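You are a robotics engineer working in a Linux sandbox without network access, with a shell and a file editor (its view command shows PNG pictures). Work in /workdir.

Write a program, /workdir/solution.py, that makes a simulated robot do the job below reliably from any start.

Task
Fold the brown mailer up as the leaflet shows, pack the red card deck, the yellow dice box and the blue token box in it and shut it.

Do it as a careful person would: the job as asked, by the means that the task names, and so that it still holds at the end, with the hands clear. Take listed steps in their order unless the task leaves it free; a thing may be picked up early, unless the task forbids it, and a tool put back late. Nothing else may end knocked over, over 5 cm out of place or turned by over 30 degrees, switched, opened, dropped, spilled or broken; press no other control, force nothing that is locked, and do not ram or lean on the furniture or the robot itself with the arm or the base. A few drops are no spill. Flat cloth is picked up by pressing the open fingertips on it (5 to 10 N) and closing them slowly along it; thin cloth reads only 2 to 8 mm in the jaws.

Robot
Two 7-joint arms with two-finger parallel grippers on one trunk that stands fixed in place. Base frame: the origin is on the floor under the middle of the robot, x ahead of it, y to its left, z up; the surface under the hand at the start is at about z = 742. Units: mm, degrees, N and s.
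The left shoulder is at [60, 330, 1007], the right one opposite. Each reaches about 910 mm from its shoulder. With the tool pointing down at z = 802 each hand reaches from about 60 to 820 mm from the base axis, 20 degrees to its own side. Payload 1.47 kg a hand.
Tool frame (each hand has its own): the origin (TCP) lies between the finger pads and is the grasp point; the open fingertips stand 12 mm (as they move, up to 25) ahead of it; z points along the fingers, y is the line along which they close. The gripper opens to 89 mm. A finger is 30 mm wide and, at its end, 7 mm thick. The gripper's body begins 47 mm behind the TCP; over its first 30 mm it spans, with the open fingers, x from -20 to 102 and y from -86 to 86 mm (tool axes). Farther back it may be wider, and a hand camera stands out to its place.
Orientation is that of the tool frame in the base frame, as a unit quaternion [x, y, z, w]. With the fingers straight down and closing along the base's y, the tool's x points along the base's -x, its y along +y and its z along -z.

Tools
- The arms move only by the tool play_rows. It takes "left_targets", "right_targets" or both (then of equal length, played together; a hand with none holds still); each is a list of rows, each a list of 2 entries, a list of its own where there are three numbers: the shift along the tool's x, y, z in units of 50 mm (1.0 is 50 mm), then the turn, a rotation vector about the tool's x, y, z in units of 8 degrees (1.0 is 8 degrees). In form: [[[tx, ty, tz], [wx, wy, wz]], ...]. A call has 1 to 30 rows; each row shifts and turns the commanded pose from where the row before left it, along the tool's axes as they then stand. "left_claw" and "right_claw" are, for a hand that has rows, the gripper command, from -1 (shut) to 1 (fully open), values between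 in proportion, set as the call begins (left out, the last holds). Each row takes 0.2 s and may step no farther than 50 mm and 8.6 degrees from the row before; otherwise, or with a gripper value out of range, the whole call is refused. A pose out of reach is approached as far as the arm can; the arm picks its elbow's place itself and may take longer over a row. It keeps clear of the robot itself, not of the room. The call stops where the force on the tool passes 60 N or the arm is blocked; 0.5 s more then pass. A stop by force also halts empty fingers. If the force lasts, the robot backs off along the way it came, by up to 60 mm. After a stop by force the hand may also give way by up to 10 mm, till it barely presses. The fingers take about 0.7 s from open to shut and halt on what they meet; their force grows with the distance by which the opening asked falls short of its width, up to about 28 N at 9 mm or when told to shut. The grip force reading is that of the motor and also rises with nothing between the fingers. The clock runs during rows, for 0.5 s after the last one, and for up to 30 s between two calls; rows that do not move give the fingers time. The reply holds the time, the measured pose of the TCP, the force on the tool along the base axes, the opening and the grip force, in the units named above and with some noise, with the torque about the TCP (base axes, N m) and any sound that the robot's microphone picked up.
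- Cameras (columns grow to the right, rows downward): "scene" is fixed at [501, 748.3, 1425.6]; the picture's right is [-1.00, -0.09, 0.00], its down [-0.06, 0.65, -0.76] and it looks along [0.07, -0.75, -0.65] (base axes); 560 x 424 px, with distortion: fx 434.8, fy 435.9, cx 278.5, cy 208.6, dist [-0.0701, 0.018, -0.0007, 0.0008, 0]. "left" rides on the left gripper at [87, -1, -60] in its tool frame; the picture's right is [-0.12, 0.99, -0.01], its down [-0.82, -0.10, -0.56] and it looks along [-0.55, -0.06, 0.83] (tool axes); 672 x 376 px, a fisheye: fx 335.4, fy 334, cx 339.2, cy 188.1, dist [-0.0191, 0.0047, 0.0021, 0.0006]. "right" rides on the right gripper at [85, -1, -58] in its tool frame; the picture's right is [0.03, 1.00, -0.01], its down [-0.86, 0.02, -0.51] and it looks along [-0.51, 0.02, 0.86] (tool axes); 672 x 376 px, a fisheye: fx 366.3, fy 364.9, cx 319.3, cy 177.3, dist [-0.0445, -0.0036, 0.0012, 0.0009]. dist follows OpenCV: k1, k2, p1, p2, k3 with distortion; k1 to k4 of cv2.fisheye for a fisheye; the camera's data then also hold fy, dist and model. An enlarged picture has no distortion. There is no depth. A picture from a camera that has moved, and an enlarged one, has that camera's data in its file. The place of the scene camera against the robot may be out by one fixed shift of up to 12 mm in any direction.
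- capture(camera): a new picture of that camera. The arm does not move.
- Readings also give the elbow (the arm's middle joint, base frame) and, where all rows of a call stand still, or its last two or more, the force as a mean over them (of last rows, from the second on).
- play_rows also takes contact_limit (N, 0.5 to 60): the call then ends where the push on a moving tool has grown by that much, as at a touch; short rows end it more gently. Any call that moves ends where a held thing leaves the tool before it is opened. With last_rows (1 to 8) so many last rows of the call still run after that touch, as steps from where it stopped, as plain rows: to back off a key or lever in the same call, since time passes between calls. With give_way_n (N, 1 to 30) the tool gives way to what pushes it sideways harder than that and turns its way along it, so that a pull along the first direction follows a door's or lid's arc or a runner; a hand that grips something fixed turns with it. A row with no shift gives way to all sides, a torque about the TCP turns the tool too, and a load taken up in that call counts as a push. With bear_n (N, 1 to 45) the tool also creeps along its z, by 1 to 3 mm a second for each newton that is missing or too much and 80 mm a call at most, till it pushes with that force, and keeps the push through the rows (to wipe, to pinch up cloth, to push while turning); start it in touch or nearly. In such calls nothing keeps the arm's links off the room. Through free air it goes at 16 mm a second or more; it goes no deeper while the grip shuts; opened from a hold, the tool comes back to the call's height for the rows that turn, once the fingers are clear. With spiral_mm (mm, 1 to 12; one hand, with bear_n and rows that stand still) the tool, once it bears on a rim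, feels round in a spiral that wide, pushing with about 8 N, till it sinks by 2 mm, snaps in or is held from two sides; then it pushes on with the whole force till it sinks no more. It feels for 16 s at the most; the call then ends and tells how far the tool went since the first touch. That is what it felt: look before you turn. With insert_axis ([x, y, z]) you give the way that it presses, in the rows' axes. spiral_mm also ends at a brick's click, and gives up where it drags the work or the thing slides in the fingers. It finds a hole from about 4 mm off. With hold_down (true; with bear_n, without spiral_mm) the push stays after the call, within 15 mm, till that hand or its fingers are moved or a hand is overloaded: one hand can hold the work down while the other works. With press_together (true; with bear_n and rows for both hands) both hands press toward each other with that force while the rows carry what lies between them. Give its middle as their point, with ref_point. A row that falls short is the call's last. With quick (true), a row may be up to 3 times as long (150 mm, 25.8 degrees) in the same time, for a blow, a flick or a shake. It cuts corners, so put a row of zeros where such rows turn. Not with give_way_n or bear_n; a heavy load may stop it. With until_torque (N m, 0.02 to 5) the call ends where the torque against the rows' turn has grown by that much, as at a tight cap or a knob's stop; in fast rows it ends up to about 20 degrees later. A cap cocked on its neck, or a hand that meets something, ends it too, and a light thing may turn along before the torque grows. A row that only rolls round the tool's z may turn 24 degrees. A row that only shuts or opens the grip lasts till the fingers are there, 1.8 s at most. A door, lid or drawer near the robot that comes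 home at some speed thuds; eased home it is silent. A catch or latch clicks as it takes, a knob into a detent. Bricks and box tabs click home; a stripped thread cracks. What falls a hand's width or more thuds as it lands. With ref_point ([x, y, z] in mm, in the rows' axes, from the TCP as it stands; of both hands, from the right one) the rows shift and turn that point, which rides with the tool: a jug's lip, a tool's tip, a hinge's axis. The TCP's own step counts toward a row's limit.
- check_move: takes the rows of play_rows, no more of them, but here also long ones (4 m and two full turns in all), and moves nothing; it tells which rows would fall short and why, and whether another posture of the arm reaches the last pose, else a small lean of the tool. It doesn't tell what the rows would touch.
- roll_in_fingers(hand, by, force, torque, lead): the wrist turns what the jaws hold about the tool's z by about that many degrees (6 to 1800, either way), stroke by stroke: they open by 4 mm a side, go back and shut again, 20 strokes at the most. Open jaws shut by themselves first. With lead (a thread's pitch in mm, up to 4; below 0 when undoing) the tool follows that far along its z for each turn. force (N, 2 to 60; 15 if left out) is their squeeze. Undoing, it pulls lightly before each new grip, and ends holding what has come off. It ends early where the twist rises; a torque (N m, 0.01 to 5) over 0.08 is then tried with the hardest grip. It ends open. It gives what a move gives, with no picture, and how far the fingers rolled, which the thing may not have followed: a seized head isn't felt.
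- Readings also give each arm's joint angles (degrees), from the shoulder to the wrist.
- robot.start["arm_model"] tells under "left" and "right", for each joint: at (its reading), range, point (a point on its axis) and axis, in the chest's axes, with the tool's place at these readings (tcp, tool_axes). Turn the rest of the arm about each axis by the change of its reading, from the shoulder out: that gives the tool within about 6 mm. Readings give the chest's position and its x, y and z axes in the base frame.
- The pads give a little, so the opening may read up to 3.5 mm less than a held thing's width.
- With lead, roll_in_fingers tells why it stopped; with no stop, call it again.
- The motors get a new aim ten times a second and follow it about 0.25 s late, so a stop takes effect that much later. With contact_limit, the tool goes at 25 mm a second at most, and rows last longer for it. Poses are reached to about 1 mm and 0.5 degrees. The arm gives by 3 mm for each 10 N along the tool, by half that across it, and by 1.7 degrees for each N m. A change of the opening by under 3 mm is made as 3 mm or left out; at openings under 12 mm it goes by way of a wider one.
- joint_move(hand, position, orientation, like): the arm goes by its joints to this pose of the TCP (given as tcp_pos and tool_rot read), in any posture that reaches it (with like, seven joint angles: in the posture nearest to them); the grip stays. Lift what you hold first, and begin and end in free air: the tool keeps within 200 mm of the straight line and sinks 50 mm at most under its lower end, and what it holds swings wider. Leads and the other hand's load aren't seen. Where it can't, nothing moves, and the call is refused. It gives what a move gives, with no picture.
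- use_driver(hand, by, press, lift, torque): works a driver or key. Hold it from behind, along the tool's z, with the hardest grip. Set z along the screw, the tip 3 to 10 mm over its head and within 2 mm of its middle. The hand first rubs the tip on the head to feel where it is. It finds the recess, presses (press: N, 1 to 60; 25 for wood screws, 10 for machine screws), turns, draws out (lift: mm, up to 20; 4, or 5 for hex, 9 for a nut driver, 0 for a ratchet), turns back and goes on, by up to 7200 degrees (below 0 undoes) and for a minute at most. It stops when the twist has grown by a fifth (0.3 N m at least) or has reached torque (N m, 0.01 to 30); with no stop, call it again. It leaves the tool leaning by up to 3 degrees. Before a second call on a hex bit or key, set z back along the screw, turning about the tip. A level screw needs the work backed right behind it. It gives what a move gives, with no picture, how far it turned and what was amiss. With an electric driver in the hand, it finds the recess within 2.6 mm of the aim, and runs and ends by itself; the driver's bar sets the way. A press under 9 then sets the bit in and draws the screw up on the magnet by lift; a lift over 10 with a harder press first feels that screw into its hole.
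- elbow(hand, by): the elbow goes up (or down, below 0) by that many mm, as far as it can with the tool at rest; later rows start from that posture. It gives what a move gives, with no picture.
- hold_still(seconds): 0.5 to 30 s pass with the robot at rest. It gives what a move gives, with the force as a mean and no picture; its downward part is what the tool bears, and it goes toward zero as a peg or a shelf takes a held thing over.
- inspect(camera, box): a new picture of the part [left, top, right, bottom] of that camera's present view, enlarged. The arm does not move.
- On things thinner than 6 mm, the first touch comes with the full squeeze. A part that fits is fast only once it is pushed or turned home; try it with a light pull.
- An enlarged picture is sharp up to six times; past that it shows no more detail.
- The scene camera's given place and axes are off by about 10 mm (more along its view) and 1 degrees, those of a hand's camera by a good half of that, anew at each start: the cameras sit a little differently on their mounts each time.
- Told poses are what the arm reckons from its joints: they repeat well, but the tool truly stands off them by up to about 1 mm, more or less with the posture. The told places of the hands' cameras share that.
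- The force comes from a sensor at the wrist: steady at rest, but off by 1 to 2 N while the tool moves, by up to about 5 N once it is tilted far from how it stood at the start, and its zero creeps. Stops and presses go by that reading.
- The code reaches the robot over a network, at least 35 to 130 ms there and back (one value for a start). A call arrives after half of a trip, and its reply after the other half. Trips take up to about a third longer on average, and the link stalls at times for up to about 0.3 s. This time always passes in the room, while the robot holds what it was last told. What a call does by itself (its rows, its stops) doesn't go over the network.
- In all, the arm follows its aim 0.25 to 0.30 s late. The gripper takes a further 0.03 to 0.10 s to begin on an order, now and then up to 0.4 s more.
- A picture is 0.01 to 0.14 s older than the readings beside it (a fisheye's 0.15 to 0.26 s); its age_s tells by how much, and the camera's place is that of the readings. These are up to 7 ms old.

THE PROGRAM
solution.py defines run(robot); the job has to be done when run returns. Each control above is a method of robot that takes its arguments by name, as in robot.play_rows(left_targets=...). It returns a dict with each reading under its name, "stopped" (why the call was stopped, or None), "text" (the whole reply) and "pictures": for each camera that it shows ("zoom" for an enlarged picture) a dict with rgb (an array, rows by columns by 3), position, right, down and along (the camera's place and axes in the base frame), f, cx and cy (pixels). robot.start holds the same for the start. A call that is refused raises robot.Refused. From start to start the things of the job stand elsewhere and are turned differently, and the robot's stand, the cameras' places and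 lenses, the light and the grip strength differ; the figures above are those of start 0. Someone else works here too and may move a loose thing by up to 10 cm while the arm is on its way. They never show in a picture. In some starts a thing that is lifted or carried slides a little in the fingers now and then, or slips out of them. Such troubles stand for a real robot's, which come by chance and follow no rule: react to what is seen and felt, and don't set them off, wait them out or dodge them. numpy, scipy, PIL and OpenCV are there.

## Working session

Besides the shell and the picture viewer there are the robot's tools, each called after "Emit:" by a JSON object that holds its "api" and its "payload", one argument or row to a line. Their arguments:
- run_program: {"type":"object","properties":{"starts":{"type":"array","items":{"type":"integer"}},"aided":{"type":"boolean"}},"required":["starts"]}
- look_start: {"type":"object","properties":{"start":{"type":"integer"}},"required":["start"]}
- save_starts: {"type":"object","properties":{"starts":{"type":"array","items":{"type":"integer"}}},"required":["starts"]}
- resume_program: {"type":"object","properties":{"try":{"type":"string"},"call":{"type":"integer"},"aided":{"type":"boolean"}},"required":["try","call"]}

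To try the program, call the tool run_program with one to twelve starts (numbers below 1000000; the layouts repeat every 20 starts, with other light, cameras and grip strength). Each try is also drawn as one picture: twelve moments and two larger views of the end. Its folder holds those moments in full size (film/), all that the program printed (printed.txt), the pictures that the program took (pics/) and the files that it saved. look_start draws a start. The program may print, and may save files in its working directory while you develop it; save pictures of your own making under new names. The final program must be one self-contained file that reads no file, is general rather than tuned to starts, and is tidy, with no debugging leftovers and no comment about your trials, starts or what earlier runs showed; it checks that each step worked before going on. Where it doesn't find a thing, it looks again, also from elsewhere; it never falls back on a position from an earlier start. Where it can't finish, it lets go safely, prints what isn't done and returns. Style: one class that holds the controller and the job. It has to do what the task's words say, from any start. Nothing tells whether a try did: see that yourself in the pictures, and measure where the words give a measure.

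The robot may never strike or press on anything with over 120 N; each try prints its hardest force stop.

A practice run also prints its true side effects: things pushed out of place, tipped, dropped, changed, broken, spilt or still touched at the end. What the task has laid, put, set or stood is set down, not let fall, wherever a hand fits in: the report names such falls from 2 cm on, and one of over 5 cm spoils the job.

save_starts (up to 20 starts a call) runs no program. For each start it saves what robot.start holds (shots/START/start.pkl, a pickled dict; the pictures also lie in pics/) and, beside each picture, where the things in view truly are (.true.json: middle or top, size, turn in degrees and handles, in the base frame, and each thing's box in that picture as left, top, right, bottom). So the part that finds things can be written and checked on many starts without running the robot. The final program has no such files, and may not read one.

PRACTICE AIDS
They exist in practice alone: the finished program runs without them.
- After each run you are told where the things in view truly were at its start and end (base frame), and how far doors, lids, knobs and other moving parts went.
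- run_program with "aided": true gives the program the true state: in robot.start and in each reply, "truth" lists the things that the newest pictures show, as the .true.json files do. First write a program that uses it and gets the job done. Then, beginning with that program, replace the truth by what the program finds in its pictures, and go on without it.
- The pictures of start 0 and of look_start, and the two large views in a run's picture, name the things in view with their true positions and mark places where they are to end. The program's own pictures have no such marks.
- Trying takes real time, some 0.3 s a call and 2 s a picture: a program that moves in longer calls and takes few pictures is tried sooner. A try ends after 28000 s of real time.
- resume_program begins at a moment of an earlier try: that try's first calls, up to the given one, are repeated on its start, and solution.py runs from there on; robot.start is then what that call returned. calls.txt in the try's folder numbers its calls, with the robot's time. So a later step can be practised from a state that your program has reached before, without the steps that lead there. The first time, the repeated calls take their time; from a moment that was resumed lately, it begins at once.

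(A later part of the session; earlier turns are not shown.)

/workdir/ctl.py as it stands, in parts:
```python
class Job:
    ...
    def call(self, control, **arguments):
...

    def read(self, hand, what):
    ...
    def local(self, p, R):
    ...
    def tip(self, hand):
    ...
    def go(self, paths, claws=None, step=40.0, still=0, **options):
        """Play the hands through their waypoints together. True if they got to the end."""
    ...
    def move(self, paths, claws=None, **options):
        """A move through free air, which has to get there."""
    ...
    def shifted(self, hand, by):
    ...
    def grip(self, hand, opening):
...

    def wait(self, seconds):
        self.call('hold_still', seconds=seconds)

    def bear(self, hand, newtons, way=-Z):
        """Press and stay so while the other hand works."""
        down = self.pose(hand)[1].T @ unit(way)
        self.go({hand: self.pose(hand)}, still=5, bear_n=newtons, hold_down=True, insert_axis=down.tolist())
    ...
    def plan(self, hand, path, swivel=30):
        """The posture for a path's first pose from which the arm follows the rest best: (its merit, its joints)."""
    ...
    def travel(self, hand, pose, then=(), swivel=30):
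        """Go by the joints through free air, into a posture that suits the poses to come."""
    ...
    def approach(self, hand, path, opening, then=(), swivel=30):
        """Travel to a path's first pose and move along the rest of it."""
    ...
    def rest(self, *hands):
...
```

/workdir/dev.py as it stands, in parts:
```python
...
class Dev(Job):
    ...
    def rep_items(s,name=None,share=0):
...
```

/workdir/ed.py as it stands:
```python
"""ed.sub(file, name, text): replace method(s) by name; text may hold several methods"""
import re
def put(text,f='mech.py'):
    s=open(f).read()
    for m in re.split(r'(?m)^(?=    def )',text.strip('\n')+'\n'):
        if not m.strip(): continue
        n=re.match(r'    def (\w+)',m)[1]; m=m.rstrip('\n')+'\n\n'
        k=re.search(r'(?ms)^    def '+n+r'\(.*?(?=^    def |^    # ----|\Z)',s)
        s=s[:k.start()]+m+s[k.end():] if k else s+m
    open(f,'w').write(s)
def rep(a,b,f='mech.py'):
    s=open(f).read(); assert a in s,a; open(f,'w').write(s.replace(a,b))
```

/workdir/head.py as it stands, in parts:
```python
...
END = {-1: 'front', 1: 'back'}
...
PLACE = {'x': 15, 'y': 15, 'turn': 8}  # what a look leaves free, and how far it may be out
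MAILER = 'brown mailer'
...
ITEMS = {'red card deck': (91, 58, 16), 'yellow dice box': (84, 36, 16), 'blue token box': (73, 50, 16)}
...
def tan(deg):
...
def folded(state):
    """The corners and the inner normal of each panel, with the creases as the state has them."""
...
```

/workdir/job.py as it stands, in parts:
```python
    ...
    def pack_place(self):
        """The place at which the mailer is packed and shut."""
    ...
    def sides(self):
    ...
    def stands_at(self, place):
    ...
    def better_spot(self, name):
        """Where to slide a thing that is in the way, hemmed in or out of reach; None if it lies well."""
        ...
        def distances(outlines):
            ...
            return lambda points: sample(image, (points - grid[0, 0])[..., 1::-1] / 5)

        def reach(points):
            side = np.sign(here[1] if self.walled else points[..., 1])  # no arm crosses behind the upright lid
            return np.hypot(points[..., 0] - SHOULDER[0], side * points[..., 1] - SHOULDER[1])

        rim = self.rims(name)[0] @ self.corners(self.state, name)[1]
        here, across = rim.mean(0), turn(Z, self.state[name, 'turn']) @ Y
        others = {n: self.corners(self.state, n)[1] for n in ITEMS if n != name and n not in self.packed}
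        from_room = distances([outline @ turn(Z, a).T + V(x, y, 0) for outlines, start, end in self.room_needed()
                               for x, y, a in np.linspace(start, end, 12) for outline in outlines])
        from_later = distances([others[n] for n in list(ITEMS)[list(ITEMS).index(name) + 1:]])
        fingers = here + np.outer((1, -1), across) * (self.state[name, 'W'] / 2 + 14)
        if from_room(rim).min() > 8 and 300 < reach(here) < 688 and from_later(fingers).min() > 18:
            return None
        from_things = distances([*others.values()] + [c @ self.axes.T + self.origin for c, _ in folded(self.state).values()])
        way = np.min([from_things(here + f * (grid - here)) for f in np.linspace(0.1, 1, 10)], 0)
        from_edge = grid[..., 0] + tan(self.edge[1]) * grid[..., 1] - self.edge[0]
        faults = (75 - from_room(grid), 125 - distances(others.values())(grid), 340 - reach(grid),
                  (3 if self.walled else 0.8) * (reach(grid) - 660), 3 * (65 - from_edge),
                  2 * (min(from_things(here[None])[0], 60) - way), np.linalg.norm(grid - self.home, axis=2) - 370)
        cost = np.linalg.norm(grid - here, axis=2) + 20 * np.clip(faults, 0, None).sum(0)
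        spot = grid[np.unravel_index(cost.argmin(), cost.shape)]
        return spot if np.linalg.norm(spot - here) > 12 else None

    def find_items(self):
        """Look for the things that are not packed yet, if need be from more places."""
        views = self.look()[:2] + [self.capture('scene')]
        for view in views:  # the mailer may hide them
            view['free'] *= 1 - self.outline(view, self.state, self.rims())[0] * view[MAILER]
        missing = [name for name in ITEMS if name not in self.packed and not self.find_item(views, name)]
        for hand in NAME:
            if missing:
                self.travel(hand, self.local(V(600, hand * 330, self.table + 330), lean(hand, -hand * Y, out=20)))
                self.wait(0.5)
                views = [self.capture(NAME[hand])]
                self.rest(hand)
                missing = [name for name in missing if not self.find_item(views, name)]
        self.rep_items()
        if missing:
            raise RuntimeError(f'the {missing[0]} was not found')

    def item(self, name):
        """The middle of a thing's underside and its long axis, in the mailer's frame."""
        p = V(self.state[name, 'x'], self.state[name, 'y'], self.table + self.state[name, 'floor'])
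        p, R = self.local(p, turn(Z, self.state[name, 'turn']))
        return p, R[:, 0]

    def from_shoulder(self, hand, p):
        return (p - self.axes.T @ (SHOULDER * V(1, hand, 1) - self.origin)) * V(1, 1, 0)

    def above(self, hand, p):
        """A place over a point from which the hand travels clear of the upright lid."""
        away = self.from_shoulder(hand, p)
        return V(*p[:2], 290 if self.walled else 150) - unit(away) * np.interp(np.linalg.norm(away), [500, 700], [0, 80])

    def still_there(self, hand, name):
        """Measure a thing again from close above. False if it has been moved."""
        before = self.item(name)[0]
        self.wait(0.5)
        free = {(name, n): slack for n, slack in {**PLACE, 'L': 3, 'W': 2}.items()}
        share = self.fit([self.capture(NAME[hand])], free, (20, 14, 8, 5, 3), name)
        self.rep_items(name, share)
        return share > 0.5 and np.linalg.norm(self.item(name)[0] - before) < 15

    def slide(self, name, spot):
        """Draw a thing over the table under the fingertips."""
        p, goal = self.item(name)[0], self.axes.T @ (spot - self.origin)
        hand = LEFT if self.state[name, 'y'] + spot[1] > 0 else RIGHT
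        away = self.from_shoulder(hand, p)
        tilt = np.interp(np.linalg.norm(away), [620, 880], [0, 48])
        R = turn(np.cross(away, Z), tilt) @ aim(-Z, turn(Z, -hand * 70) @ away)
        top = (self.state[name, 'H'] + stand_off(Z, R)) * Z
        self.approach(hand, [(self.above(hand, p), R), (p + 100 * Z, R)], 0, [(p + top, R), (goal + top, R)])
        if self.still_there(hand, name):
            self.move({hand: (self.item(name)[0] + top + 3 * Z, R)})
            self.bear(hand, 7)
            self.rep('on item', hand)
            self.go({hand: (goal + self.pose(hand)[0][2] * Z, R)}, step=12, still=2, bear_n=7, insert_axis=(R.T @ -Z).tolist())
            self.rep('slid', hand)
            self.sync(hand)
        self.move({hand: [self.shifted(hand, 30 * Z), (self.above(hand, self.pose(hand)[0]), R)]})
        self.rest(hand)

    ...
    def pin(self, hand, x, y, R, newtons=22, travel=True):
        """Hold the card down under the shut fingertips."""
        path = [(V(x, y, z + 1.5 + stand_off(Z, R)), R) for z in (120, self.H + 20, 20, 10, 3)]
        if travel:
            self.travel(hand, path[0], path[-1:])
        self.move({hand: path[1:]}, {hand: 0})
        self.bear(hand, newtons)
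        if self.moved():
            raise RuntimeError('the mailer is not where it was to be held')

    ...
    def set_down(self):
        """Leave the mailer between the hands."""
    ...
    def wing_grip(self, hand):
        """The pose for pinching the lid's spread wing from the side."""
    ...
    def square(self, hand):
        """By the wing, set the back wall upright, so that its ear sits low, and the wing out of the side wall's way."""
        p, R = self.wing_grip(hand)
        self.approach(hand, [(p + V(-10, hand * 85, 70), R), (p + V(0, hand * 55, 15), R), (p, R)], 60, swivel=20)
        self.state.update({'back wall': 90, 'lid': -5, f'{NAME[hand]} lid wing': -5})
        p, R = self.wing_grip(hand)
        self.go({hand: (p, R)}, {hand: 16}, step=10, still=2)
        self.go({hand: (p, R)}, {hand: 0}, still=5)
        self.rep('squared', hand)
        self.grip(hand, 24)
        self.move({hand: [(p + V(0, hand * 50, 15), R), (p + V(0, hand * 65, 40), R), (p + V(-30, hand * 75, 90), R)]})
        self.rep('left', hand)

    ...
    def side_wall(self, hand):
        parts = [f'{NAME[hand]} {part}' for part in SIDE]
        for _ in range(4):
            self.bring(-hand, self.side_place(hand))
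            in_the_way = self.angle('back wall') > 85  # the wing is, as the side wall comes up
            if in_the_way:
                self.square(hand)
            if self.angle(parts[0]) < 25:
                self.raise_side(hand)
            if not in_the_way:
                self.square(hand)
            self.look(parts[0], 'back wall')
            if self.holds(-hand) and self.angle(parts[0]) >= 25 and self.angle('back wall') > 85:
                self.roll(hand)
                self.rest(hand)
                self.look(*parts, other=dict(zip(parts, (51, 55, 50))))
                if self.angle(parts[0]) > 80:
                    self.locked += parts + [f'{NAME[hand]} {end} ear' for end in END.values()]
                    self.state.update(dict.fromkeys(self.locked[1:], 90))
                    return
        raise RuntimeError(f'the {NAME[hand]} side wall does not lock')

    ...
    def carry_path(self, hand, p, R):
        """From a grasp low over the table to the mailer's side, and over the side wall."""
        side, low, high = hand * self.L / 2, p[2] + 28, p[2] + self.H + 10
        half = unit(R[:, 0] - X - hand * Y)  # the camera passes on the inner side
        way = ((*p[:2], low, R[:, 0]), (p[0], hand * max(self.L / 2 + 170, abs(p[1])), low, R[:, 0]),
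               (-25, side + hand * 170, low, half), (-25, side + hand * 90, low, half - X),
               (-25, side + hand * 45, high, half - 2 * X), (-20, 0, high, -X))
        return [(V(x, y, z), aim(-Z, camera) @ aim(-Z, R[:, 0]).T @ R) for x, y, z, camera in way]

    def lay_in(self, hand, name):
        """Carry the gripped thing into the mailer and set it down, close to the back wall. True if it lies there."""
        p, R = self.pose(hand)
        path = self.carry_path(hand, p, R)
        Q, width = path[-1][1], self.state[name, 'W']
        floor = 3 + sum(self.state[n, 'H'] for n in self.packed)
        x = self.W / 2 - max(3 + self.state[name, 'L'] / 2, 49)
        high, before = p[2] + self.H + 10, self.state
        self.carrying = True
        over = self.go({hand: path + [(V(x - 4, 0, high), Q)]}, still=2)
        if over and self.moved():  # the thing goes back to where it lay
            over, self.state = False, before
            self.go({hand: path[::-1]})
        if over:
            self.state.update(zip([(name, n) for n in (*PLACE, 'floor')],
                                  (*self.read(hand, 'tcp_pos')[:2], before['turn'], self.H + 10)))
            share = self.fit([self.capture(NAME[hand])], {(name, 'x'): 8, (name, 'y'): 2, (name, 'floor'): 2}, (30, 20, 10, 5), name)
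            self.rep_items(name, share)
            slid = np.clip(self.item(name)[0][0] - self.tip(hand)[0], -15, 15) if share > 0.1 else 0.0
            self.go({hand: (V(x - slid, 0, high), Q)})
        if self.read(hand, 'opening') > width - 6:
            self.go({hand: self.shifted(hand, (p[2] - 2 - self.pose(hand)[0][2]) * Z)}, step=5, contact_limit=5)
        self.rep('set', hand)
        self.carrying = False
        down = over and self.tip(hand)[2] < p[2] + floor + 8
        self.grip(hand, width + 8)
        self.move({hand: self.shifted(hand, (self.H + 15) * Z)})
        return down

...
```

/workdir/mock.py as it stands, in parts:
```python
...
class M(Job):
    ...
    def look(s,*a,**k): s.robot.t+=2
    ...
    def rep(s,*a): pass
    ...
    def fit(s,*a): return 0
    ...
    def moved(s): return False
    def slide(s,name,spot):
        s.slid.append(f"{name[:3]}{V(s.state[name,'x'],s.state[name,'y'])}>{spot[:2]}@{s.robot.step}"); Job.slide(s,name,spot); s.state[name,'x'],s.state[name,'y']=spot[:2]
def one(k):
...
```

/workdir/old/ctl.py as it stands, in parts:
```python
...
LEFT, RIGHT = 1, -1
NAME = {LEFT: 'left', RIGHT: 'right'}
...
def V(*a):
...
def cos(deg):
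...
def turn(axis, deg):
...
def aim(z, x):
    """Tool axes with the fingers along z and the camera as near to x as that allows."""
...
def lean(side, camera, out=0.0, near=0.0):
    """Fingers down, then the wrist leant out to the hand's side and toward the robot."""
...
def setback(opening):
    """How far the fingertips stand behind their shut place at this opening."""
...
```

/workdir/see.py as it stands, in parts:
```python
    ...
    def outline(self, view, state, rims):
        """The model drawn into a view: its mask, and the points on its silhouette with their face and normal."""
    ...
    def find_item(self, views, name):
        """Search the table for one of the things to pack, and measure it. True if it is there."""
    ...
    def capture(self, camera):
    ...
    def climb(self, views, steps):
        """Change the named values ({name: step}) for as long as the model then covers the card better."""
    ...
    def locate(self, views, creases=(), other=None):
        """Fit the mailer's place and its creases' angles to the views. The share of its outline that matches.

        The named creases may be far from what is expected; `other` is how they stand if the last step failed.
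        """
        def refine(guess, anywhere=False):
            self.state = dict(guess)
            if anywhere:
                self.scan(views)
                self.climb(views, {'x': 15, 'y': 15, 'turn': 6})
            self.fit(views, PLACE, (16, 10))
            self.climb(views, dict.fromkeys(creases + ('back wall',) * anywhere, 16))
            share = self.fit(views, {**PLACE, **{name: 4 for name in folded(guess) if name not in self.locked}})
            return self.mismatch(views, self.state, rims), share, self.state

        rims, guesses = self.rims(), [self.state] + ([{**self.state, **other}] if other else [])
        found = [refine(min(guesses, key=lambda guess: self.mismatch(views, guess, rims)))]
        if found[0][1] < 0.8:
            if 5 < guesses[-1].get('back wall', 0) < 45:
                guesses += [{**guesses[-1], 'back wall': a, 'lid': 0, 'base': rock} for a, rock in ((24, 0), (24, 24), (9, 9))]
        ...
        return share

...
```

```bash
cd /workdir && sed -n '/== 2/,$p' runs/052_start1/log.txt | cut -c1-220 | sed 's/ [LR]IW=9[0-9]\(([0-9]*)\)\?//g; s/ [LR]WT=\(8[5-7]\|90([0-9]*)\)//g'
```

```text
== 2 raising the back wall after call 87
[91 126s] LOOK 0.99 [516.9 -88.2   0.7] err[-0.1 -1.2 -0.3] FW=95 LFE=-43 RFE=-44
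[92] items 0.00 red err[ 0.6 -0.1  0.3 -0.5 -0.1] yel err[ 0.8 -0.9  0.6 -2.7 -1.7] blu err[-8.5  2.4 61.7 -4.1 -0.8]
[97 130s] LOOK 1.00 [516.9 -88.1   0.8] err[-0.1 -1.1 -0.2] FW=95 LFE=-43 RFE=-44
[100 136s] pinched r:[-53.4 -42.5  50.7] f[-0.7 -0.9 -0.4] o3 LFE=-44 RFE=-44 M=[1.1 0.1 1.6] 0 t0
[105 138s] LOOK 0.98 [481.3 -88.8   6.7] err[ 0.3 -0.8 -0.3] LFE=-44 RFE=-44
[107 143s] tilted r:[-54.6 -53.7  93.8] f[-1.  -1.  -1.1] o3 FW=86 LFE=-44 RFE=-44 RIW=2 ROW=4 RWT=2 M=[-1.   1.9 53.6] 0 t16
[117 154s] LOOK 0.97 [473.4 -92.    6.7] err[-0.6 -0.  -0.3] FW=94 BW=8 L=6 LFE=-44 RFE=-43
[117 154s] pinned r:[ 10.1 -27.5   6.6] f[-8.  -2.9 22.7] o0 BW=8 FW=94 LFE=-44 L=6 RFE=-44 M=[ 0.6 -0.1  1.6] 0 t0
[118 159s] 66 l:[154.6  56.5 189.2] f[ 1.3 -0.  -1.1] o0 BW=60 FW=94 L=10 RFE=-44 TF=3 M=[ 1.6 -0.2  1.6] -1 t0
[127 169s] LOOK 0.91 [471.6 -93.2   6.3] err[-1.4 -0.2  0.3] FW=96 BW=31 L=3 LFE=-44 RFE=-45
[128 174s] 128 l:[-72.   56.2 176.5] f[ 0.7 -0.1 -1.1] o0 FW=94 LFE=-44 L=8 RFE=-44 TF=2 M=[1.4 0.  1.6] -0 t0
[130 178s] 150 l:[12.3 16.4 44.1] f[4.7 3.2 9.4] o0 r:[  19.4 -218.2    2.2] f[-8.1 -1.4 21.3] o0 BW=140 FW=94 LBE=-5 LFE=-44 L=2 RBE=-5 M=[-2.7 -0.5  1.6] 1 t0
[132 185s] far l:[ 1.2 15.9 24.1] f[ 5.1  7.5 29.2] o0 r:[  19.4 -218.2    2.2] f[-7.5 -1.1 21.1] o0 BW=163 FW=51 LBE=-79 LFE=-44 L=-7 RBE=-79 M=[-2.7 -0.5  1.6] 1 t0
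[141 199s] LOOK 0.98 [468.5 -94.5   7.4] err[-0.5 -0.5  0.4] FW=75 BW=96 LFE=-43 LBE=-42 RFE=-43 RBE=-42
== 3 folding the left ears after call 141
[146 203s] LOOK 0.97 [468.9 -94.6   7.4] err[-0.1 -0.6  0.4] FW=75 BW=96 LFE=-43 LBE=-41 RFE=-44 RBE=-42
[149 208s] pinched r:[-53.9 -42.3  51.6] f[-1.1 -0.7 -0.3] o3 BW=94 LFE=-43 RBE=-41 RFE=-43 M=[ 0.  -0.4  1.6] -0 t0
[154 211s] LOOK 0.98 [ 509.4 -114.8    0.5] err[ 0.4 -0.8  0.5] BW=94 LFE=-44 LBE=-41 RFE=-44 RBE=-41
[158 227s] far l:[38.9 68.  27.3] f[-0.3  0.4 -1.4] o0 BW=80 LBE=149 LFE=-43 RFE=-43 M=[ 1.6 -0.2  1.6] -1 t0
[164 245s] far l:[-31.2  68.2  26.9] f[ 0.8  0.5 -1.5] o0 BW=81 LBE=87 LFE=156 RBE=-40 RFE=-43 M=[-0.4  0.8  1.6] -1 t0
[171 252s] LOOK 0.97 [ 510.2 -114.7    0.4] err[ 0.2 -0.7  0.4] BW=82 LWT=3 LFE=88(91) RFE=-45 RBE=-40
== 4 folding the right ears after call 171
[179 262s] LOOK 0.99 [ 509.6 -114.5    0.3] err[-0.4 -0.5  0.3] BW=82 LFE=88(91) RFE=-44 RBE=-40
[182 268s] pinched l:[-54.6  42.6  51. ] f[-0.5  0.  -0.7] o3 BW=81 LBE=87 RFE=-43 M=[0.4 0.5 1.6] -0 t0
[187 271s] LOOK 0.97 [502.8 -18.1   0.2] err[-0.2 -0.1  0.2] BW=82 LFE=88(91) RFE=-44 RBE=-40
[191 287s] far r:[ 38.5 -67.7  27.4] f[-0.8 -1.9  0.1] o0 BW=76 LBE=87 RBE=146 RFE=-43 M=[1.2 2.1 1.6] 1 t0
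[197 306s] far r:[-31.1 -69.3  27.1] f[-0.  -1.7 -0.7] o0 BW=77 LBE=87 RBE=85 RFE=153 M=[-0.8  1.1  1.6] -0 t0
[204 312s] LOOK 0.99 [502.9 -17.5   0.2] err[-0.1 -0.5  0.2] BW=78 LFE=88(91) LBE=90(87) RBE=88(85)
== 5 rolling the right side wall after call 204
[208 320s] down r:[  -5.5 -241.6   13.9] f[-1.2 -1.3 -1. ] o0 l:[-55.6  42.4  51.4] f[0.  0.3 0.2] o3 BW=77 LBE=87 RIW=5 ROW=9 RWT=6 M=[-0.9  0.5  1.6] -0 t0
[209 323s] 85 r:[  -6.7 -114.5  133.5] f[-0.1 -0.6 -0.1] o0 BW=77 LBE=87 RBE=87 RIW=7 ROW=83 RWT=7 M=[-0.9  0.5  1.6] -0 t0
[215 335s] squared r:[  62.  -114.6  134.1] f[ 0.  -1.3 -0.4] o3 BW=88 LBE=87 L=-3 RBE=85 RLW=-5 ROW=38 M=[-0.9  0.5  1.6] -0 t0
[217 337s] left r:[  31.4 -189.4  224.1] f[-0.1 -1.4 -0.4] o24 BW=87 LBE=87 M=[-0.9  0.5  1.6] -0 t0
[221 338s] LOOK 0.94 [502.4 -17.5  -0. ] err[ 0.4 -0.5 -0. ] LFE=88(91) LBE=90(87) ROW=28
[226 352s] astride r:[ -4.8 -72.1  51.7] f[0.3 0.4 1. ] o73 BW=87 LBE=87 RIW=11 RWT=95 M=[-0.4  0.5  1.6] 0 t0
[230 356s] b154 r:[ -4.7 -81.9  20.5] f[0.5 1.1 1.8] o38 BW=87 LBE=87 RIW=54 RWT=98 M=[-0.4 -0.5  1.6] 0 t0
[231 357s] o22 -8 r:[ -4.9 -88.4  25.4] f[-0.2  2.1 -2.8] o25 BW=87 LBE=87 RIW=68 RWT=95 M=[-0.4 -2.5  3.6] 0 t1
[232 358s] o0 -3 r:[ -4.7 -91.6  26.9] f[-1.   4.4 -0.2] o21 BW=87 LBE=87 RIW=84 RWT=84 M=[-0.4 -3.5  4.6] 0 t1
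[233 361s] o0 6 r:[ -5.2 -98.8  26.8] f[-1.6  8.2  0.2] o10 BW=87 LBE=87 RIW=109 RWT=71 M=[-0.4 -5.5  3.6] 0 t1
[236 364s] off r:[ -4.8 -94.3  96.1] f[-0.2  0.4  0.1] o30 LBE=87 RIW=101 RWT=78 M=[-0.4 -0.5  2.6] 0 t1
   # 239 ['heard: click, click']
[240 371s] seated r:[ -1.4 -90.1  75. ] f[-4.4 -2.1 15.1] o0 LBE=87 M=[-0.4  0.5  1.6] 0 t0
[246 375s] LOOK 0.98 [502.1 -17.5   0.3] err[0.1 0.5 0.3] LFE=88(91) LBE=91(87) RLW=-3 RFE=85(90) RBE=85
== 6 rolling the left side wall after call 246
[254 384s] LOOK 0.98 [502.3 -18.5   0.1] err[ 0.3 -0.5  0.1] LFE=88(91)
[257 389s] pinched r:[-54.2 -42.4  51. ] f[-0.9 -0.7 -0.4] o3 BW=88 LBE=87 M=[-0.3  0.5  1.6] -0 t0
[262 393s] LOOK 0.98 [ 510.5 -158.1    0.3] err[ 0.5 -0.1  0.3] LWT=3 LFE=88(91) LBE=92(87)
[266 401s] squared l:[ 62.1 113.9 134.2] f[ 0.6  0.8 -1.2] o3 LBE=87 LLW=-5 L=-3 M=[-1.5  0.1  1.6] -0 t0
[268 403s] left l:[ 31.9 189.5 224.5] f[ 0.4  0.5 -1.5] o24 M=[-1.5  0.1  1.6] -0 t0
[272 410s] down l:[ -5.  242.3  13.8] f[ 0.1  0.8 -1. ] o0 r:[-54.8 -42.7  51.3] f[-1.1 -0.7 -0.3] o3 LIW=4 LOW=10 LWT=5 M=[-0.5  0.1  1.6] -0 t0
[273 413s] 85 l:[ -4.3 118.6 133.6] f[-0.5  1.2  0.2] o0 LIW=6 LOW=81 LWT=7 M=[-0.5  0.1  1.6] -0 t0
[279 419s] LOOK 0.98 [ 510.7 -158.7    0.6] err[ 0.7 -0.7  0.6] L=-4 LOW=38 LWT=3 LFE=88(91)
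[284 430s] astride l:[-4.8 72.8 51.8] f[-0.3  0.2  1.6] o72 LIW=11 LWT=95 M=[-0.7  0.7  1.6] -1 t0
[288 434s] b154 l:[-5.6 81.9 20. ] f[-0.6 -0.7  1. ] o38 LIW=54 LWT=98 M=[-0.7  0.7  1.6] -1 t0
[289 435s] o22 -8 l:[-4.8 88.5 25.4] f[-0.8 -1.6 -2.5] o26 LIW=66 LWT=96 M=[0.3 2.6 3.6] -1 t1
[290 436s] o0 -3 l:[-4.9 91.5 27.3] f[-1.3 -2.5 -0.6] o22 LIW=80 M=[-0.7  3.7  4.6] -1 t2
[291 439s] o0 6 l:[-6.6 99.1 27.5] f[-1.8 -6.1  0. ] o10 LIW=110 LWT=70 M=[-1.7  5.7  3.6] 0 t1
[294 442s] off l:[-4.5 94.8 97. ] f[-0.7  0.4  0.2] o30 LIW=102 LWT=78 M=[-0.7  0.7  2.6] -1 t1
   # 297 ['heard: click, click']
[298 448s] seated l:[-1.8 89.9 75. ] f[-4.4  5.  14.9] o0 M=[-0.8 -0.3  1.6] -1 t0
[304 453s] LOOK 0.98 [ 510.8 -159.    -0.3] err[ 0.8 -2.  -0.3] FW=93(90) LFE=86(90)
== 7 setting the mailer down after call 304
[309 456s] LOOK 0.97 [510.3 -69.2   0.5] err[ 1.3 -0.2  0.5] FW=95(90)
[316 463s] LOOK 0.98 [509.9 -68.9   0.4] err[0.9 0.1 0.4] FW=97
== 8 packing the red card deck after call 316
[320 464s] LOOK 0.98 [509.9 -68.9   0.4] err[0.9 0.1 0.4] FW=98
[321] items 0.00 red err[ 0.7 -0.2  0.3 -0.6 -0.3] yel err[  0.5   0.3 -14.7   0.   -1.8] blu err[-0.2 -0.1  7.2 -4.8 -1.1]
[325] items 1.00 red err[ 0.1 -0.5  0.2 -1.   0.1]
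[328 477s] grasp l:[132.2 351.2  -0.2] f[-0.7  0.5  0.4] o62 M=[-0.9 -0.1  1.6] -0 t0
[334 488s] LOOK 0.90 [509.9 -68.6   0.3] err[0.9 0.4 0.3] FW=99(90)
[335] items 0.88 red err[ 0.1  0.5 -0.6 -1.   0.1]
   # 337 ['stopped in row 5 (left hand): the force on the tool changed by as much as was asked; the commanded p']
[337 491s] set l:[ 4.   0.7 73.1] f[-0.7  0.2  0.1] o62 M=[ 0.1 -0.4  1.6] -0 t0
[345 498s] LOOK 0.99 [510.4 -69.4   0.5] err[ 0.4 -0.4  0.5] FW=100(90)
[354] items 0.00 red err[ 9.1 -3.1 -1.6 -6.  -3.9] yel err[  0.1   0.4 -15.1  -0.   -1.9] blu err[-1.1 -2.6 -0.5 -5.3 -3.6]
Traceback (most recent call last):
  File "solution.py", line 1209, in pack
    self.make_room()
    ~~~~~~~~~~~~~~^^
  File "solution.py", line 828, in make_room
    self.find_items()
    ~~~~~~~~~~~~~~~^^
  File "solution.py", line 781, in find_items
    raise RuntimeError(f'the {missing[0]} was not found')
RuntimeError: the red card deck was not found

[354 510s] RETRY l:[-88.1 210.8 320.2] f[-0.7  0.1  0.6] o0 r:[ -92.  -208.7  320. ] f[0.1 0.3 0.3] o20 M=[-0.4  0.4  1.6] -1 t0
[ -82.4   29.1  125.6  112.8  -23.5   85.3 -117.1] [-111.5   35.   135.9  119.8  -23.7   87.1 -134.9]
[358 511s] LOOK 0.98 [510.5 -69.3   0.5] err[ 0.5 -0.3  0.5] FW=100
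[362 512s] LOOK 0.98 [510.5 -69.4   0.6] err[ 0.5 -0.4  0.6] FW=100
[371] items 0.00 red err[ 9.   1.4 -2.2 -6.  -3.9] yel err[  0.3  -0.2 -15.1   0.   -2.1] blu err[ 2.  -0.1  6.7 -1.2 -1.2]
Traceback (most recent call last):
  File "solution.py", line 1209, in pack
    self.make_room()
    ~~~~~~~~~~~~~~^^
  File "solution.py", line 828, in make_room
    self.find_items()
    ~~~~~~~~~~~~~~~^^
  File "solution.py", line 781, in find_items
    raise RuntimeError(f'the {missing[0]} was not found')
RuntimeError: the red card deck was not found

[371 525s] RETRY l:[-88.  210.9 320.3] f[-0.7  0.3  0.3] o0 r:[ -92.  -209.   320.3] f[-0.2  0.4  0.4] o20 M=[-0.5  0.4  1.6] -1 t0
[ -82.3   29.1  125.4  112.7  -23.5   85.4 -117. ] [-111.7   35.3  136.1  120.1  -23.8   86.9 -134.7]
[375 526s] LOOK 0.98 [510.4 -69.4   0.5] err[ 0.4 -0.4  0.5] FW=100
[379 527s] LOOK 0.98 [510.5 -69.4   0.6] err[ 0.5 -0.4  0.6] FW=100
[388] items 0.00 red err[ 9.  4. -2. -6. -4.] yel err[  0.2  -0.5 -14.8   0.   -2.2] blu err[-0.6 -2.3  1.4 -5.3 -3.6]
Traceback (most recent call last):
  File "solution.py", line 1209, in pack
    self.make_room()
    ~~~~~~~~~~~~~~^^
  File "solution.py", line 828, in make_room
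    self.find_items()
    ~~~~~~~~~~~~~~~^^
  File "solution.py", line 781, in find_items
    raise RuntimeError(f'the {missing[0]} was not found')
RuntimeError: the red card deck was not found

[388 539s] RETRY l:[-87.8 210.5 320.1] f[-0.7 -0.1  0.4] o0 r:[ -92.4 -208.4  320.5] f[-0.1  0.2  0.2] o20 M=[-0.5  0.4  1.6] -1 t0
[ -82.2   28.9  125.3  112.6  -23.3   85.4 -117.2] [-111.9   35.1  136.1  120.   -23.5   86.9 -134.8]
[388 539s] TROUBLE the red card deck was not found l:[-87.8 210.5 320.1] f[-0.7 -0.1  0.4] o0 r:[ -92.4 -208.4  320.5] f[-0.1  0.2  0.2] o20 M=[-0.5  0.4  1.6] -1 t0
[ -82.2   28.9  125.3  112.6  -23.3   85.4 -117.2] [-111.9   35.1  136.1  120.   -23.5   86.9 -134.8]
```

```bash
cd /workdir && cat > e.py <<'EOF'
from ed import put,rep
import re
put('''
    def wait(self, seconds):
        end = self.now['time'] + seconds
        while self.now['time'] < end - 0.2:
            self.call('hold_still', seconds=max(0.5, end - self.now['time']))
''','ctl.py')
rep("""for f in np.linspace(0.1, 1, 10)], 0)""","""for f in np.linspace(0.05, 1, 20)], 0)""",'job.py')
rep("""                  2 * (min(from_things(here[None])[0], 60) - way), np""","""                  50 * (min(from_things(here[None])[0] - 4, 56) - way), np""",'job.py')
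rep("""        self.state.update({'back wall': 90, 'lid': -5, f'{NAME[hand]} lid wing': -5})
""","""        self.state.update({'back wall': 92, 'lid': -4, wing: -5})
""",'job.py')
rep("""        p, R = self.wing_grip(hand)
        self.approach(""","""        wing = f'{NAME[hand]} lid wing'
        p, R = self.wing_grip(hand)
        self.approach(""",'job.py')
rep("""        self.grip(hand, 24)
""","""        self.grip(hand, 24)
        self.state.update({'back wall': 90, 'lid': -1, wing: -1})
""",'job.py')
rep("""                    self.locked += parts + [f'{NAME[hand]} {end} ear' for end in END.values()]""",
"""                    self.locked += [*parts, 'front wall', 'back wall', f'{NAME[hand]} front ear', f'{NAME[hand]} back ear']""",'job.py')
rep("""            self.climb(views, dict.fromkeys(creases + ('back wall',) * anywhere, 16))
            share = self.fit(views, {**PLACE, **{name: 4 for name in folded(guess) if name not in self.locked}})""",
"""            self.climb(views, {name: 16 for name in creases + ('back wall',) * anywhere if name in loose})
            share = self.fit(views, {**PLACE, **loose})""",'see.py')
rep("""        rims, guesses = self.rims(), [self.state]""","""        loose = {name: 4 for name in folded(self.state) if name not in self.locked}
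        rims, guesses = self.rims(), [self.state]""",'see.py')
put('''
    def find_items(self):
        """Look for the things that are not packed yet, if need be from more places."""
        views = self.look()[:2] + [self.capture('scene')]
        for view in views:  # the mailer may hide them
            view['free'] *= 1 - self.outline(view, self.state, self.rims())[0] * view[MAILER]
        missing = [name for name in self.unpacked() if not self.find_item(views, name)]
        lookouts = [(hand, self.local(V(600, hand * 330, self.table + 330), lean(hand, -hand * Y, out=20))) for hand in NAME]
        for hand, pose in lookouts + [(LEFT, (V(-20, 0, 280), lean(LEFT, -Y)))]:
            if missing:
                self.travel(hand, pose)
                self.wait(0.5)
                views = [self.capture(NAME[hand])]
                self.rest(hand)
                missing = [name for name in missing if not self.find_item(views, name)]
        self.rep_items()
        if missing:
            raise RuntimeError(f'the {missing[0]} was not found')

    def still_there(self, hand, name):
        """Measure a thing again from close above. False if it is not where it was seen."""
        before = self.item(name)[0]
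        self.wait(0.5)
        found = self.find_item([self.capture(NAME[hand])], name)
        self.rep_items(name, found)
        return found and np.linalg.norm(self.item(name)[0] - before) < 25

    def make_room(self):
        """Find the things to pack, and slide those aside that lie badly."""
        for _ in range(7):
            self.find_items()
            for name in self.unpacked():
                x, y, _ = np.abs(self.item(name)[0])
                if self.walled and x < self.W / 2 and y < self.L / 2:  # it slipped from the fingers over the mailer
                    if y > self.L / 2 - 65:
                        self.slide(name, self.origin, 3.5)
                    self.packed.append(name)
            spots = {name: self.better_spot(name) for name in self.unpacked()}
            spots = {name: spot for name, spot in spots.items() if spot is not None}
            if not spots:
                return
            name = max(spots, key=lambda n: np.linalg.norm(self.item(n)[0]))
            self.rep(f'slide {name} to {spots[name]}')
            self.slide(name, spots[name], 7)

    def pack(self, name):
        """Lay one thing on the stack in the middle of the mailer."""
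        for _ in range(6):
            self.make_room()
            if not self.stands_at(self.pack_place()):
                self.set_down()
            elif name not in self.packed:
                hand = LEFT if self.state[name, 'y'] > 0 else RIGHT
                if self.take(hand, name):
                    self.lay_in(hand, name)
                self.move({hand: (self.above(hand, self.tip(hand)), self.pose(hand)[1])}, {hand: 0})
                self.rest(hand)
            if name in self.packed:
                return
        raise RuntimeError(f'the {name} could not be packed')

    def take(self, hand, name):
        """Grip a thing by its long sides. True if it is in the fingers."""
        def path(camera):
            p, along = self.item(name)
            p, R = p + (5 - setback(self.state[name, 'W'])) * Z, aim(-Z, along * np.sign(along @ camera)) @ turn(Y, -pitch)
            return [(self.above(hand, p), R), (p + 85 * Z, R), (p, R), *self.carry_path(hand, p, R)]

        away = self.from_shoulder(hand, self.item(name)[0])
        pitch = np.interp(np.linalg.norm(away), [640, 690], [6, 0])  # keeps the wrist off the upright lid
        for _ in range(2):
            way = max((path(turn(Z, -hand * a) @ away) for a in (45, 80)), key=lambda poses: self.plan(hand, poses)[0])
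            self.approach(hand, way[:2], 89, way[2:])
            if not self.still_there(hand, name):
                return False
            p, R = path(way[0][1][:, 0])[2]
            if R[:, 0] @ way[0][1][:, 0] > cos(20):
                break
            self.move({hand: way[0]})
        width = self.state[name, 'W']
        self.move({hand: [(p + 80 * Z, R), (p + 25 * Z, R)]}, {hand: width + 24})
        if self.go({hand: (p, R)}, step=6, contact_limit=6):
            self.go({hand: (p, R)}, {hand: width - 8}, still=3)
            self.rep('grasp', hand)
            if self.grips(hand, name):
                return True
            self.grip(hand, width + 20)
        self.move({hand: self.shifted(hand, 50 * Z)})
        return False

    def lay_in(self, hand, name):
        """Carry the gripped thing into the mailer; if it cannot be set down there, it goes back to where it lay."""
        p, R = self.pose(hand)
        path, before = self.carry_path(hand, p, R), self.state
        self.carrying = True
        over = self.go({hand: path}, still=2)
        for _ in range(3):
            if not over or not self.grips(hand, name) or self.moved():
                break
            if self.lower(hand, name, p[2]):
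                self.packed.append(name)
                break
            over = self.go({hand: path[-1]}, step=15, still=2)
        if name not in self.packed and self.grips(hand, name):
            self.state = before
            if over:
                self.go({hand: path[::-1]})
            self.go({hand: self.shifted(hand, (p[2] - 2 - self.tip(hand)[2]) * Z)}, step=5, contact_limit=5)
        self.carrying = False
        self.grip(hand, self.state[name, 'W'] + 8)
        self.move({hand: self.shifted(hand, (self.H + 15) * Z)})
''','job.py')
rep("""    def lay_in(self""",'''    def grips(self, hand, name):
        return -6 < self.read(hand, 'opening') - self.state[name, 'W'] < 5

    def lower(self, hand, name, z):
        """Let the thing, gripped at height z, down onto the stack, against the back wall. True if it got there."""
        tcp, R = self.read(hand, 'tcp_pos'), self.pose(hand)[1]
        self.state.update(zip([(name, n) for n in (*PLACE, 'floor')], (*tcp[:2], self.state['turn'], self.tip(hand)[2] - z)))
        share = self.fit([self.capture(NAME[hand])], {(name, 'x'): 8, (name, 'y'): 2, (name, 'floor'): 2}, (30, 20, 10, 5), name)
        self.rep_items(name, share)
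        slid = np.clip(self.item(name)[0][0] - self.tip(hand)[0], -15, 15) if share > 0.1 else 0.0
        z += 3 + sum(self.state[n, 'H'] for n in self.packed)
        x = self.W / 2 - max(1 + self.state[name, 'L'] / 2, 47)
        entered = self.go({hand: [(V(-slid, 0, h), R) for h in (self.tip(hand)[2], z + 9)]}, step=5, contact_limit=5)
        if not entered and self.tip(hand)[2] > z + 16:
            self.rep('caught', hand)
            return False
        self.go({hand: (V(x - slid, 0, self.tip(hand)[2] + 1), R)}, step=5)
        self.go({hand: (V(x - slid, 0, z - 12), R)}, step=4, contact_limit=5)
        self.rep('set', hand)
        return self.grips(hand, name)

    def lay_in(self''','job.py')
rep("(-20, 0, high, -X))","(-20, 0, high, -X), (0, 0, high, -X))",'job.py')
rep("    def item(self","""    def unpacked(self):
        return [name for name in ITEMS if name not in self.packed]

    def item(self""",'job.py')
rep("for n in ITEMS if n != name and n not in self.packed}","for n in self.unpacked() if n != name}",'job.py')
rep("distances([others[n] for n in list(ITEMS)[list(ITEMS).index(name) + 1:]])","distances([others[n] for n in self.unpacked()[self.unpacked().index(name) + 1:]])",'job.py')
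rep("def slide(self, name, spot):","def slide(self, name, spot, newtons):",'job.py')
rep("self.bear(hand, 7)","self.bear(hand, newtons)",'job.py')
rep("still=2, bear_n=7, insert","still=2, bear_n=newtons, insert",'job.py')
rep("def slide(s,name,spot):","def slide(s,name,spot,n):",'mock.py'); rep("Job.slide(s,name,spot)","Job.slide(s,name,spot,n)",'mock.py')
EOF
python3 e.py && OMP_NUM_THREADS=1 python3 mock.py "range(20)" 99 v
```

```text
0 701 red[476. 301.]>[620. 350.]@front wall blu[ 754. -122.]>[ 740. -270.]@front wall
1 658
2 658
3 712 blu[826.  52.]>[670. 195.]@front wall yel[ 468. -482.]>[ 450. -515.]@front wall red[ 626. -414.]>[ 645. -470.]@front wall
4 670 red[ 473. -225.]>[ 530. -245.]@front wall
5 665
6 722 yel[788.  15.]>[685. 100.]@front wall red[ 525. -533.]>[ 500. -565.]@front wall blu[ 556. -422.]>[ 640. -485.]@front wall
7 713 yel[624. 408.]>[625. 440.]@front wall blu[774. -74.]>[ 750. -140.]@front wall blu[ 750. -140.]>[ 700. -100.]@back wall
8 676 red[682. 248.]>[705. 260.]@front wall
9 669 yel[ 515. -329.]>[ 515. -410.]@front wall
10 646
11 685 yel[ 849. -301.]>[ 760. -285.]@front wall yel[ 760. -285.]>[ 720. -245.]@back wall
12 660
13 667 red[ 532. -316.]>[ 530. -355.]@front wall
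14 652
15 721 blu[766. 222.]>[705. 190.]@front wall red[ 657. -430.]>[ 675. -450.]@front wall yel[ 475. -411.]>[ 370. -470.]@front wall
16 695 yel[ 532. -520.]>[ 625. -470.]@front wall red[664. 124.]>[695. 150.]@front wall
17 750 yel[832.  37.]>[790. -55.]@front wall yel[790. -55.]>[675.  30.]@front wall blu[ 657. -134.]>[ 670. -140.]@front wall red[739. 499.]>[700. 490.]@front wall yel[675.  30.]>[555. 585.]@back wall
18 668 yel[ 573. -216.]>[ 550. -260.]@front wall
19 707 yel[637. 132.]>[670.  80.]@front wall red[ 524. -528.]>[ 515. -570.]@front wall
222 pin.move Rsing -2 [-73.   7.  96. 140.  27.  37. -96.] n=1 [9]
347 front_wall.approach Llim -3 J4 n=3 [14, 5, 4]
347 front_wall.approach Ltab -5  n=20 [0, 1, 2, 3, 4, 5]
349 front_wall.go Ltab -5  n=20 [0, 1, 2, 3, 4, 5]
379 start_back_wall.move Ldis -5  n=1 [19]
405 back_wall.go Lsing -3 [ -67.    5.   90.  135.   52.   44. -104.] n=1 [0]
436 ear.approach Lcard -1 left front ear r8 n=4 [8, 9, 16, 17]
436 ear.approach Rcard -1 right front ear r8 n=4 [8, 9, 16, 17]
436 ear.approach Rwall -15  n=2 [2, 14]
442 ear.move Rwall -24  n=2 [2, 14]
478 raise_side.go Rsing -6 [ -75.    3.   88.  133.   15.   45. -165.] n=1 [16]
558 roll.move Lsing -5 [ -56.   -0.   83.  127.    0.   53. -153.] n=3 [14, 7, 4]
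558 roll.move Rsing -3 [ -56.   -2.   83.  127.    2.   53. -155.] n=1 [15]
737 crease_flap.approach Ldis -19  n=1 [7]
775 tuck.go Llim -5 J7 n=2 [15, 6]
```

```bash
cd /workdir && cat > e.py <<'EOF'
from ed import put,rep
import re
s=open('job.py').read()
a=s.index("        way = np.min([from_things"); b=s.index("        spot = grid[np.unravel")
s=s[:a]+'''        length = np.linalg.norm(grid - here, axis=2)
        scraping = np.mean([(54 - from_things(here + f * (grid - here))).clip(0) for f in np.linspace(0, 1, 20)], 0)
        from_edge = grid[..., 0] + tan(self.edge[1]) * grid[..., 1] - self.edge[0]
        faults = (3 * (72 - from_room(grid)), 120 - distances(others.values())(grid), scraping * length / 10,
                  340 - reach(grid), (3 if self.walled else 0.8) * (reach(grid) - 660), 3 * (65 - from_edge),
                  np.linalg.norm(grid - self.home, axis=2) - 370)
        cost = length + 20 * np.clip(faults, 0, None).sum(0)
'''+s[b:]
open('job.py','w').write(s)
EOF
python3 e.py && OMP_NUM_THREADS=1 python3 mock.py "range(20)" 99 v | grep -v -E "ear\.|front_wall\.|sing"
```

```text
0 701 red[476. 301.]>[620. 345.]@front wall blu[ 754. -122.]>[ 730. -275.]@front wall
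1 658
2 658
3 712 blu[826.  52.]>[680. 195.]@front wall yel[ 468. -482.]>[ 445. -540.]@front wall red[ 626. -414.]>[ 645. -470.]@front wall
4 670 red[ 473. -225.]>[ 535. -245.]@front wall
5 665
6 742 yel[788.  15.]>[725.  80.]@front wall red[ 525. -533.]>[ 510. -565.]@front wall blu[ 556. -422.]>[ 365. -530.]@front wall yel[725.  80.]>[525. 190.]@red card
7 713 yel[624. 408.]>[625. 440.]@front wall blu[774. -74.]>[ 745. -145.]@front wall blu[ 745. -145.]>[ 695. -100.]@back wall
8 676 red[682. 248.]>[705. 250.]@front wall
9 669 yel[ 515. -329.]>[ 515. -410.]@front wall
10 646
11 685 yel[ 849. -301.]>[ 755. -285.]@front wall yel[ 755. -285.]>[ 715. -250.]@back wall
12 660
13 667 red[ 532. -316.]>[ 530. -355.]@front wall
14 652
15 720 blu[766. 222.]>[705. 190.]@front wall red[ 657. -430.]>[ 665. -455.]@front wall yel[ 475. -411.]>[ 370. -470.]@front wall
16 695 yel[ 532. -520.]>[ 620. -475.]@front wall red[664. 124.]>[690. 140.]@front wall
17 743 blu[ 657. -134.]>[ 700. -165.]@front wall yel[832.  37.]>[775. -55.]@front wall red[739. 499.]>[700. 490.]@front wall yel[775. -55.]>[ 560. -120.]@red card yel[ 560. -120.]>[ 570. -150.]@red card
18 668 yel[ 573. -216.]>[ 555. -260.]@front wall
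19 727 yel[637. 132.]>[725.  75.]@front wall red[ 524. -528.]>[ 515. -565.]@front wall yel[725.  75.]>[525. 185.]@red card
380 start_back_wall.move Ldis -5  n=1 [19]
738 crease_flap.approach Ldis -19  n=1 [7]
776 tuck.go Llim -5 J7 n=2 [15, 6]
```

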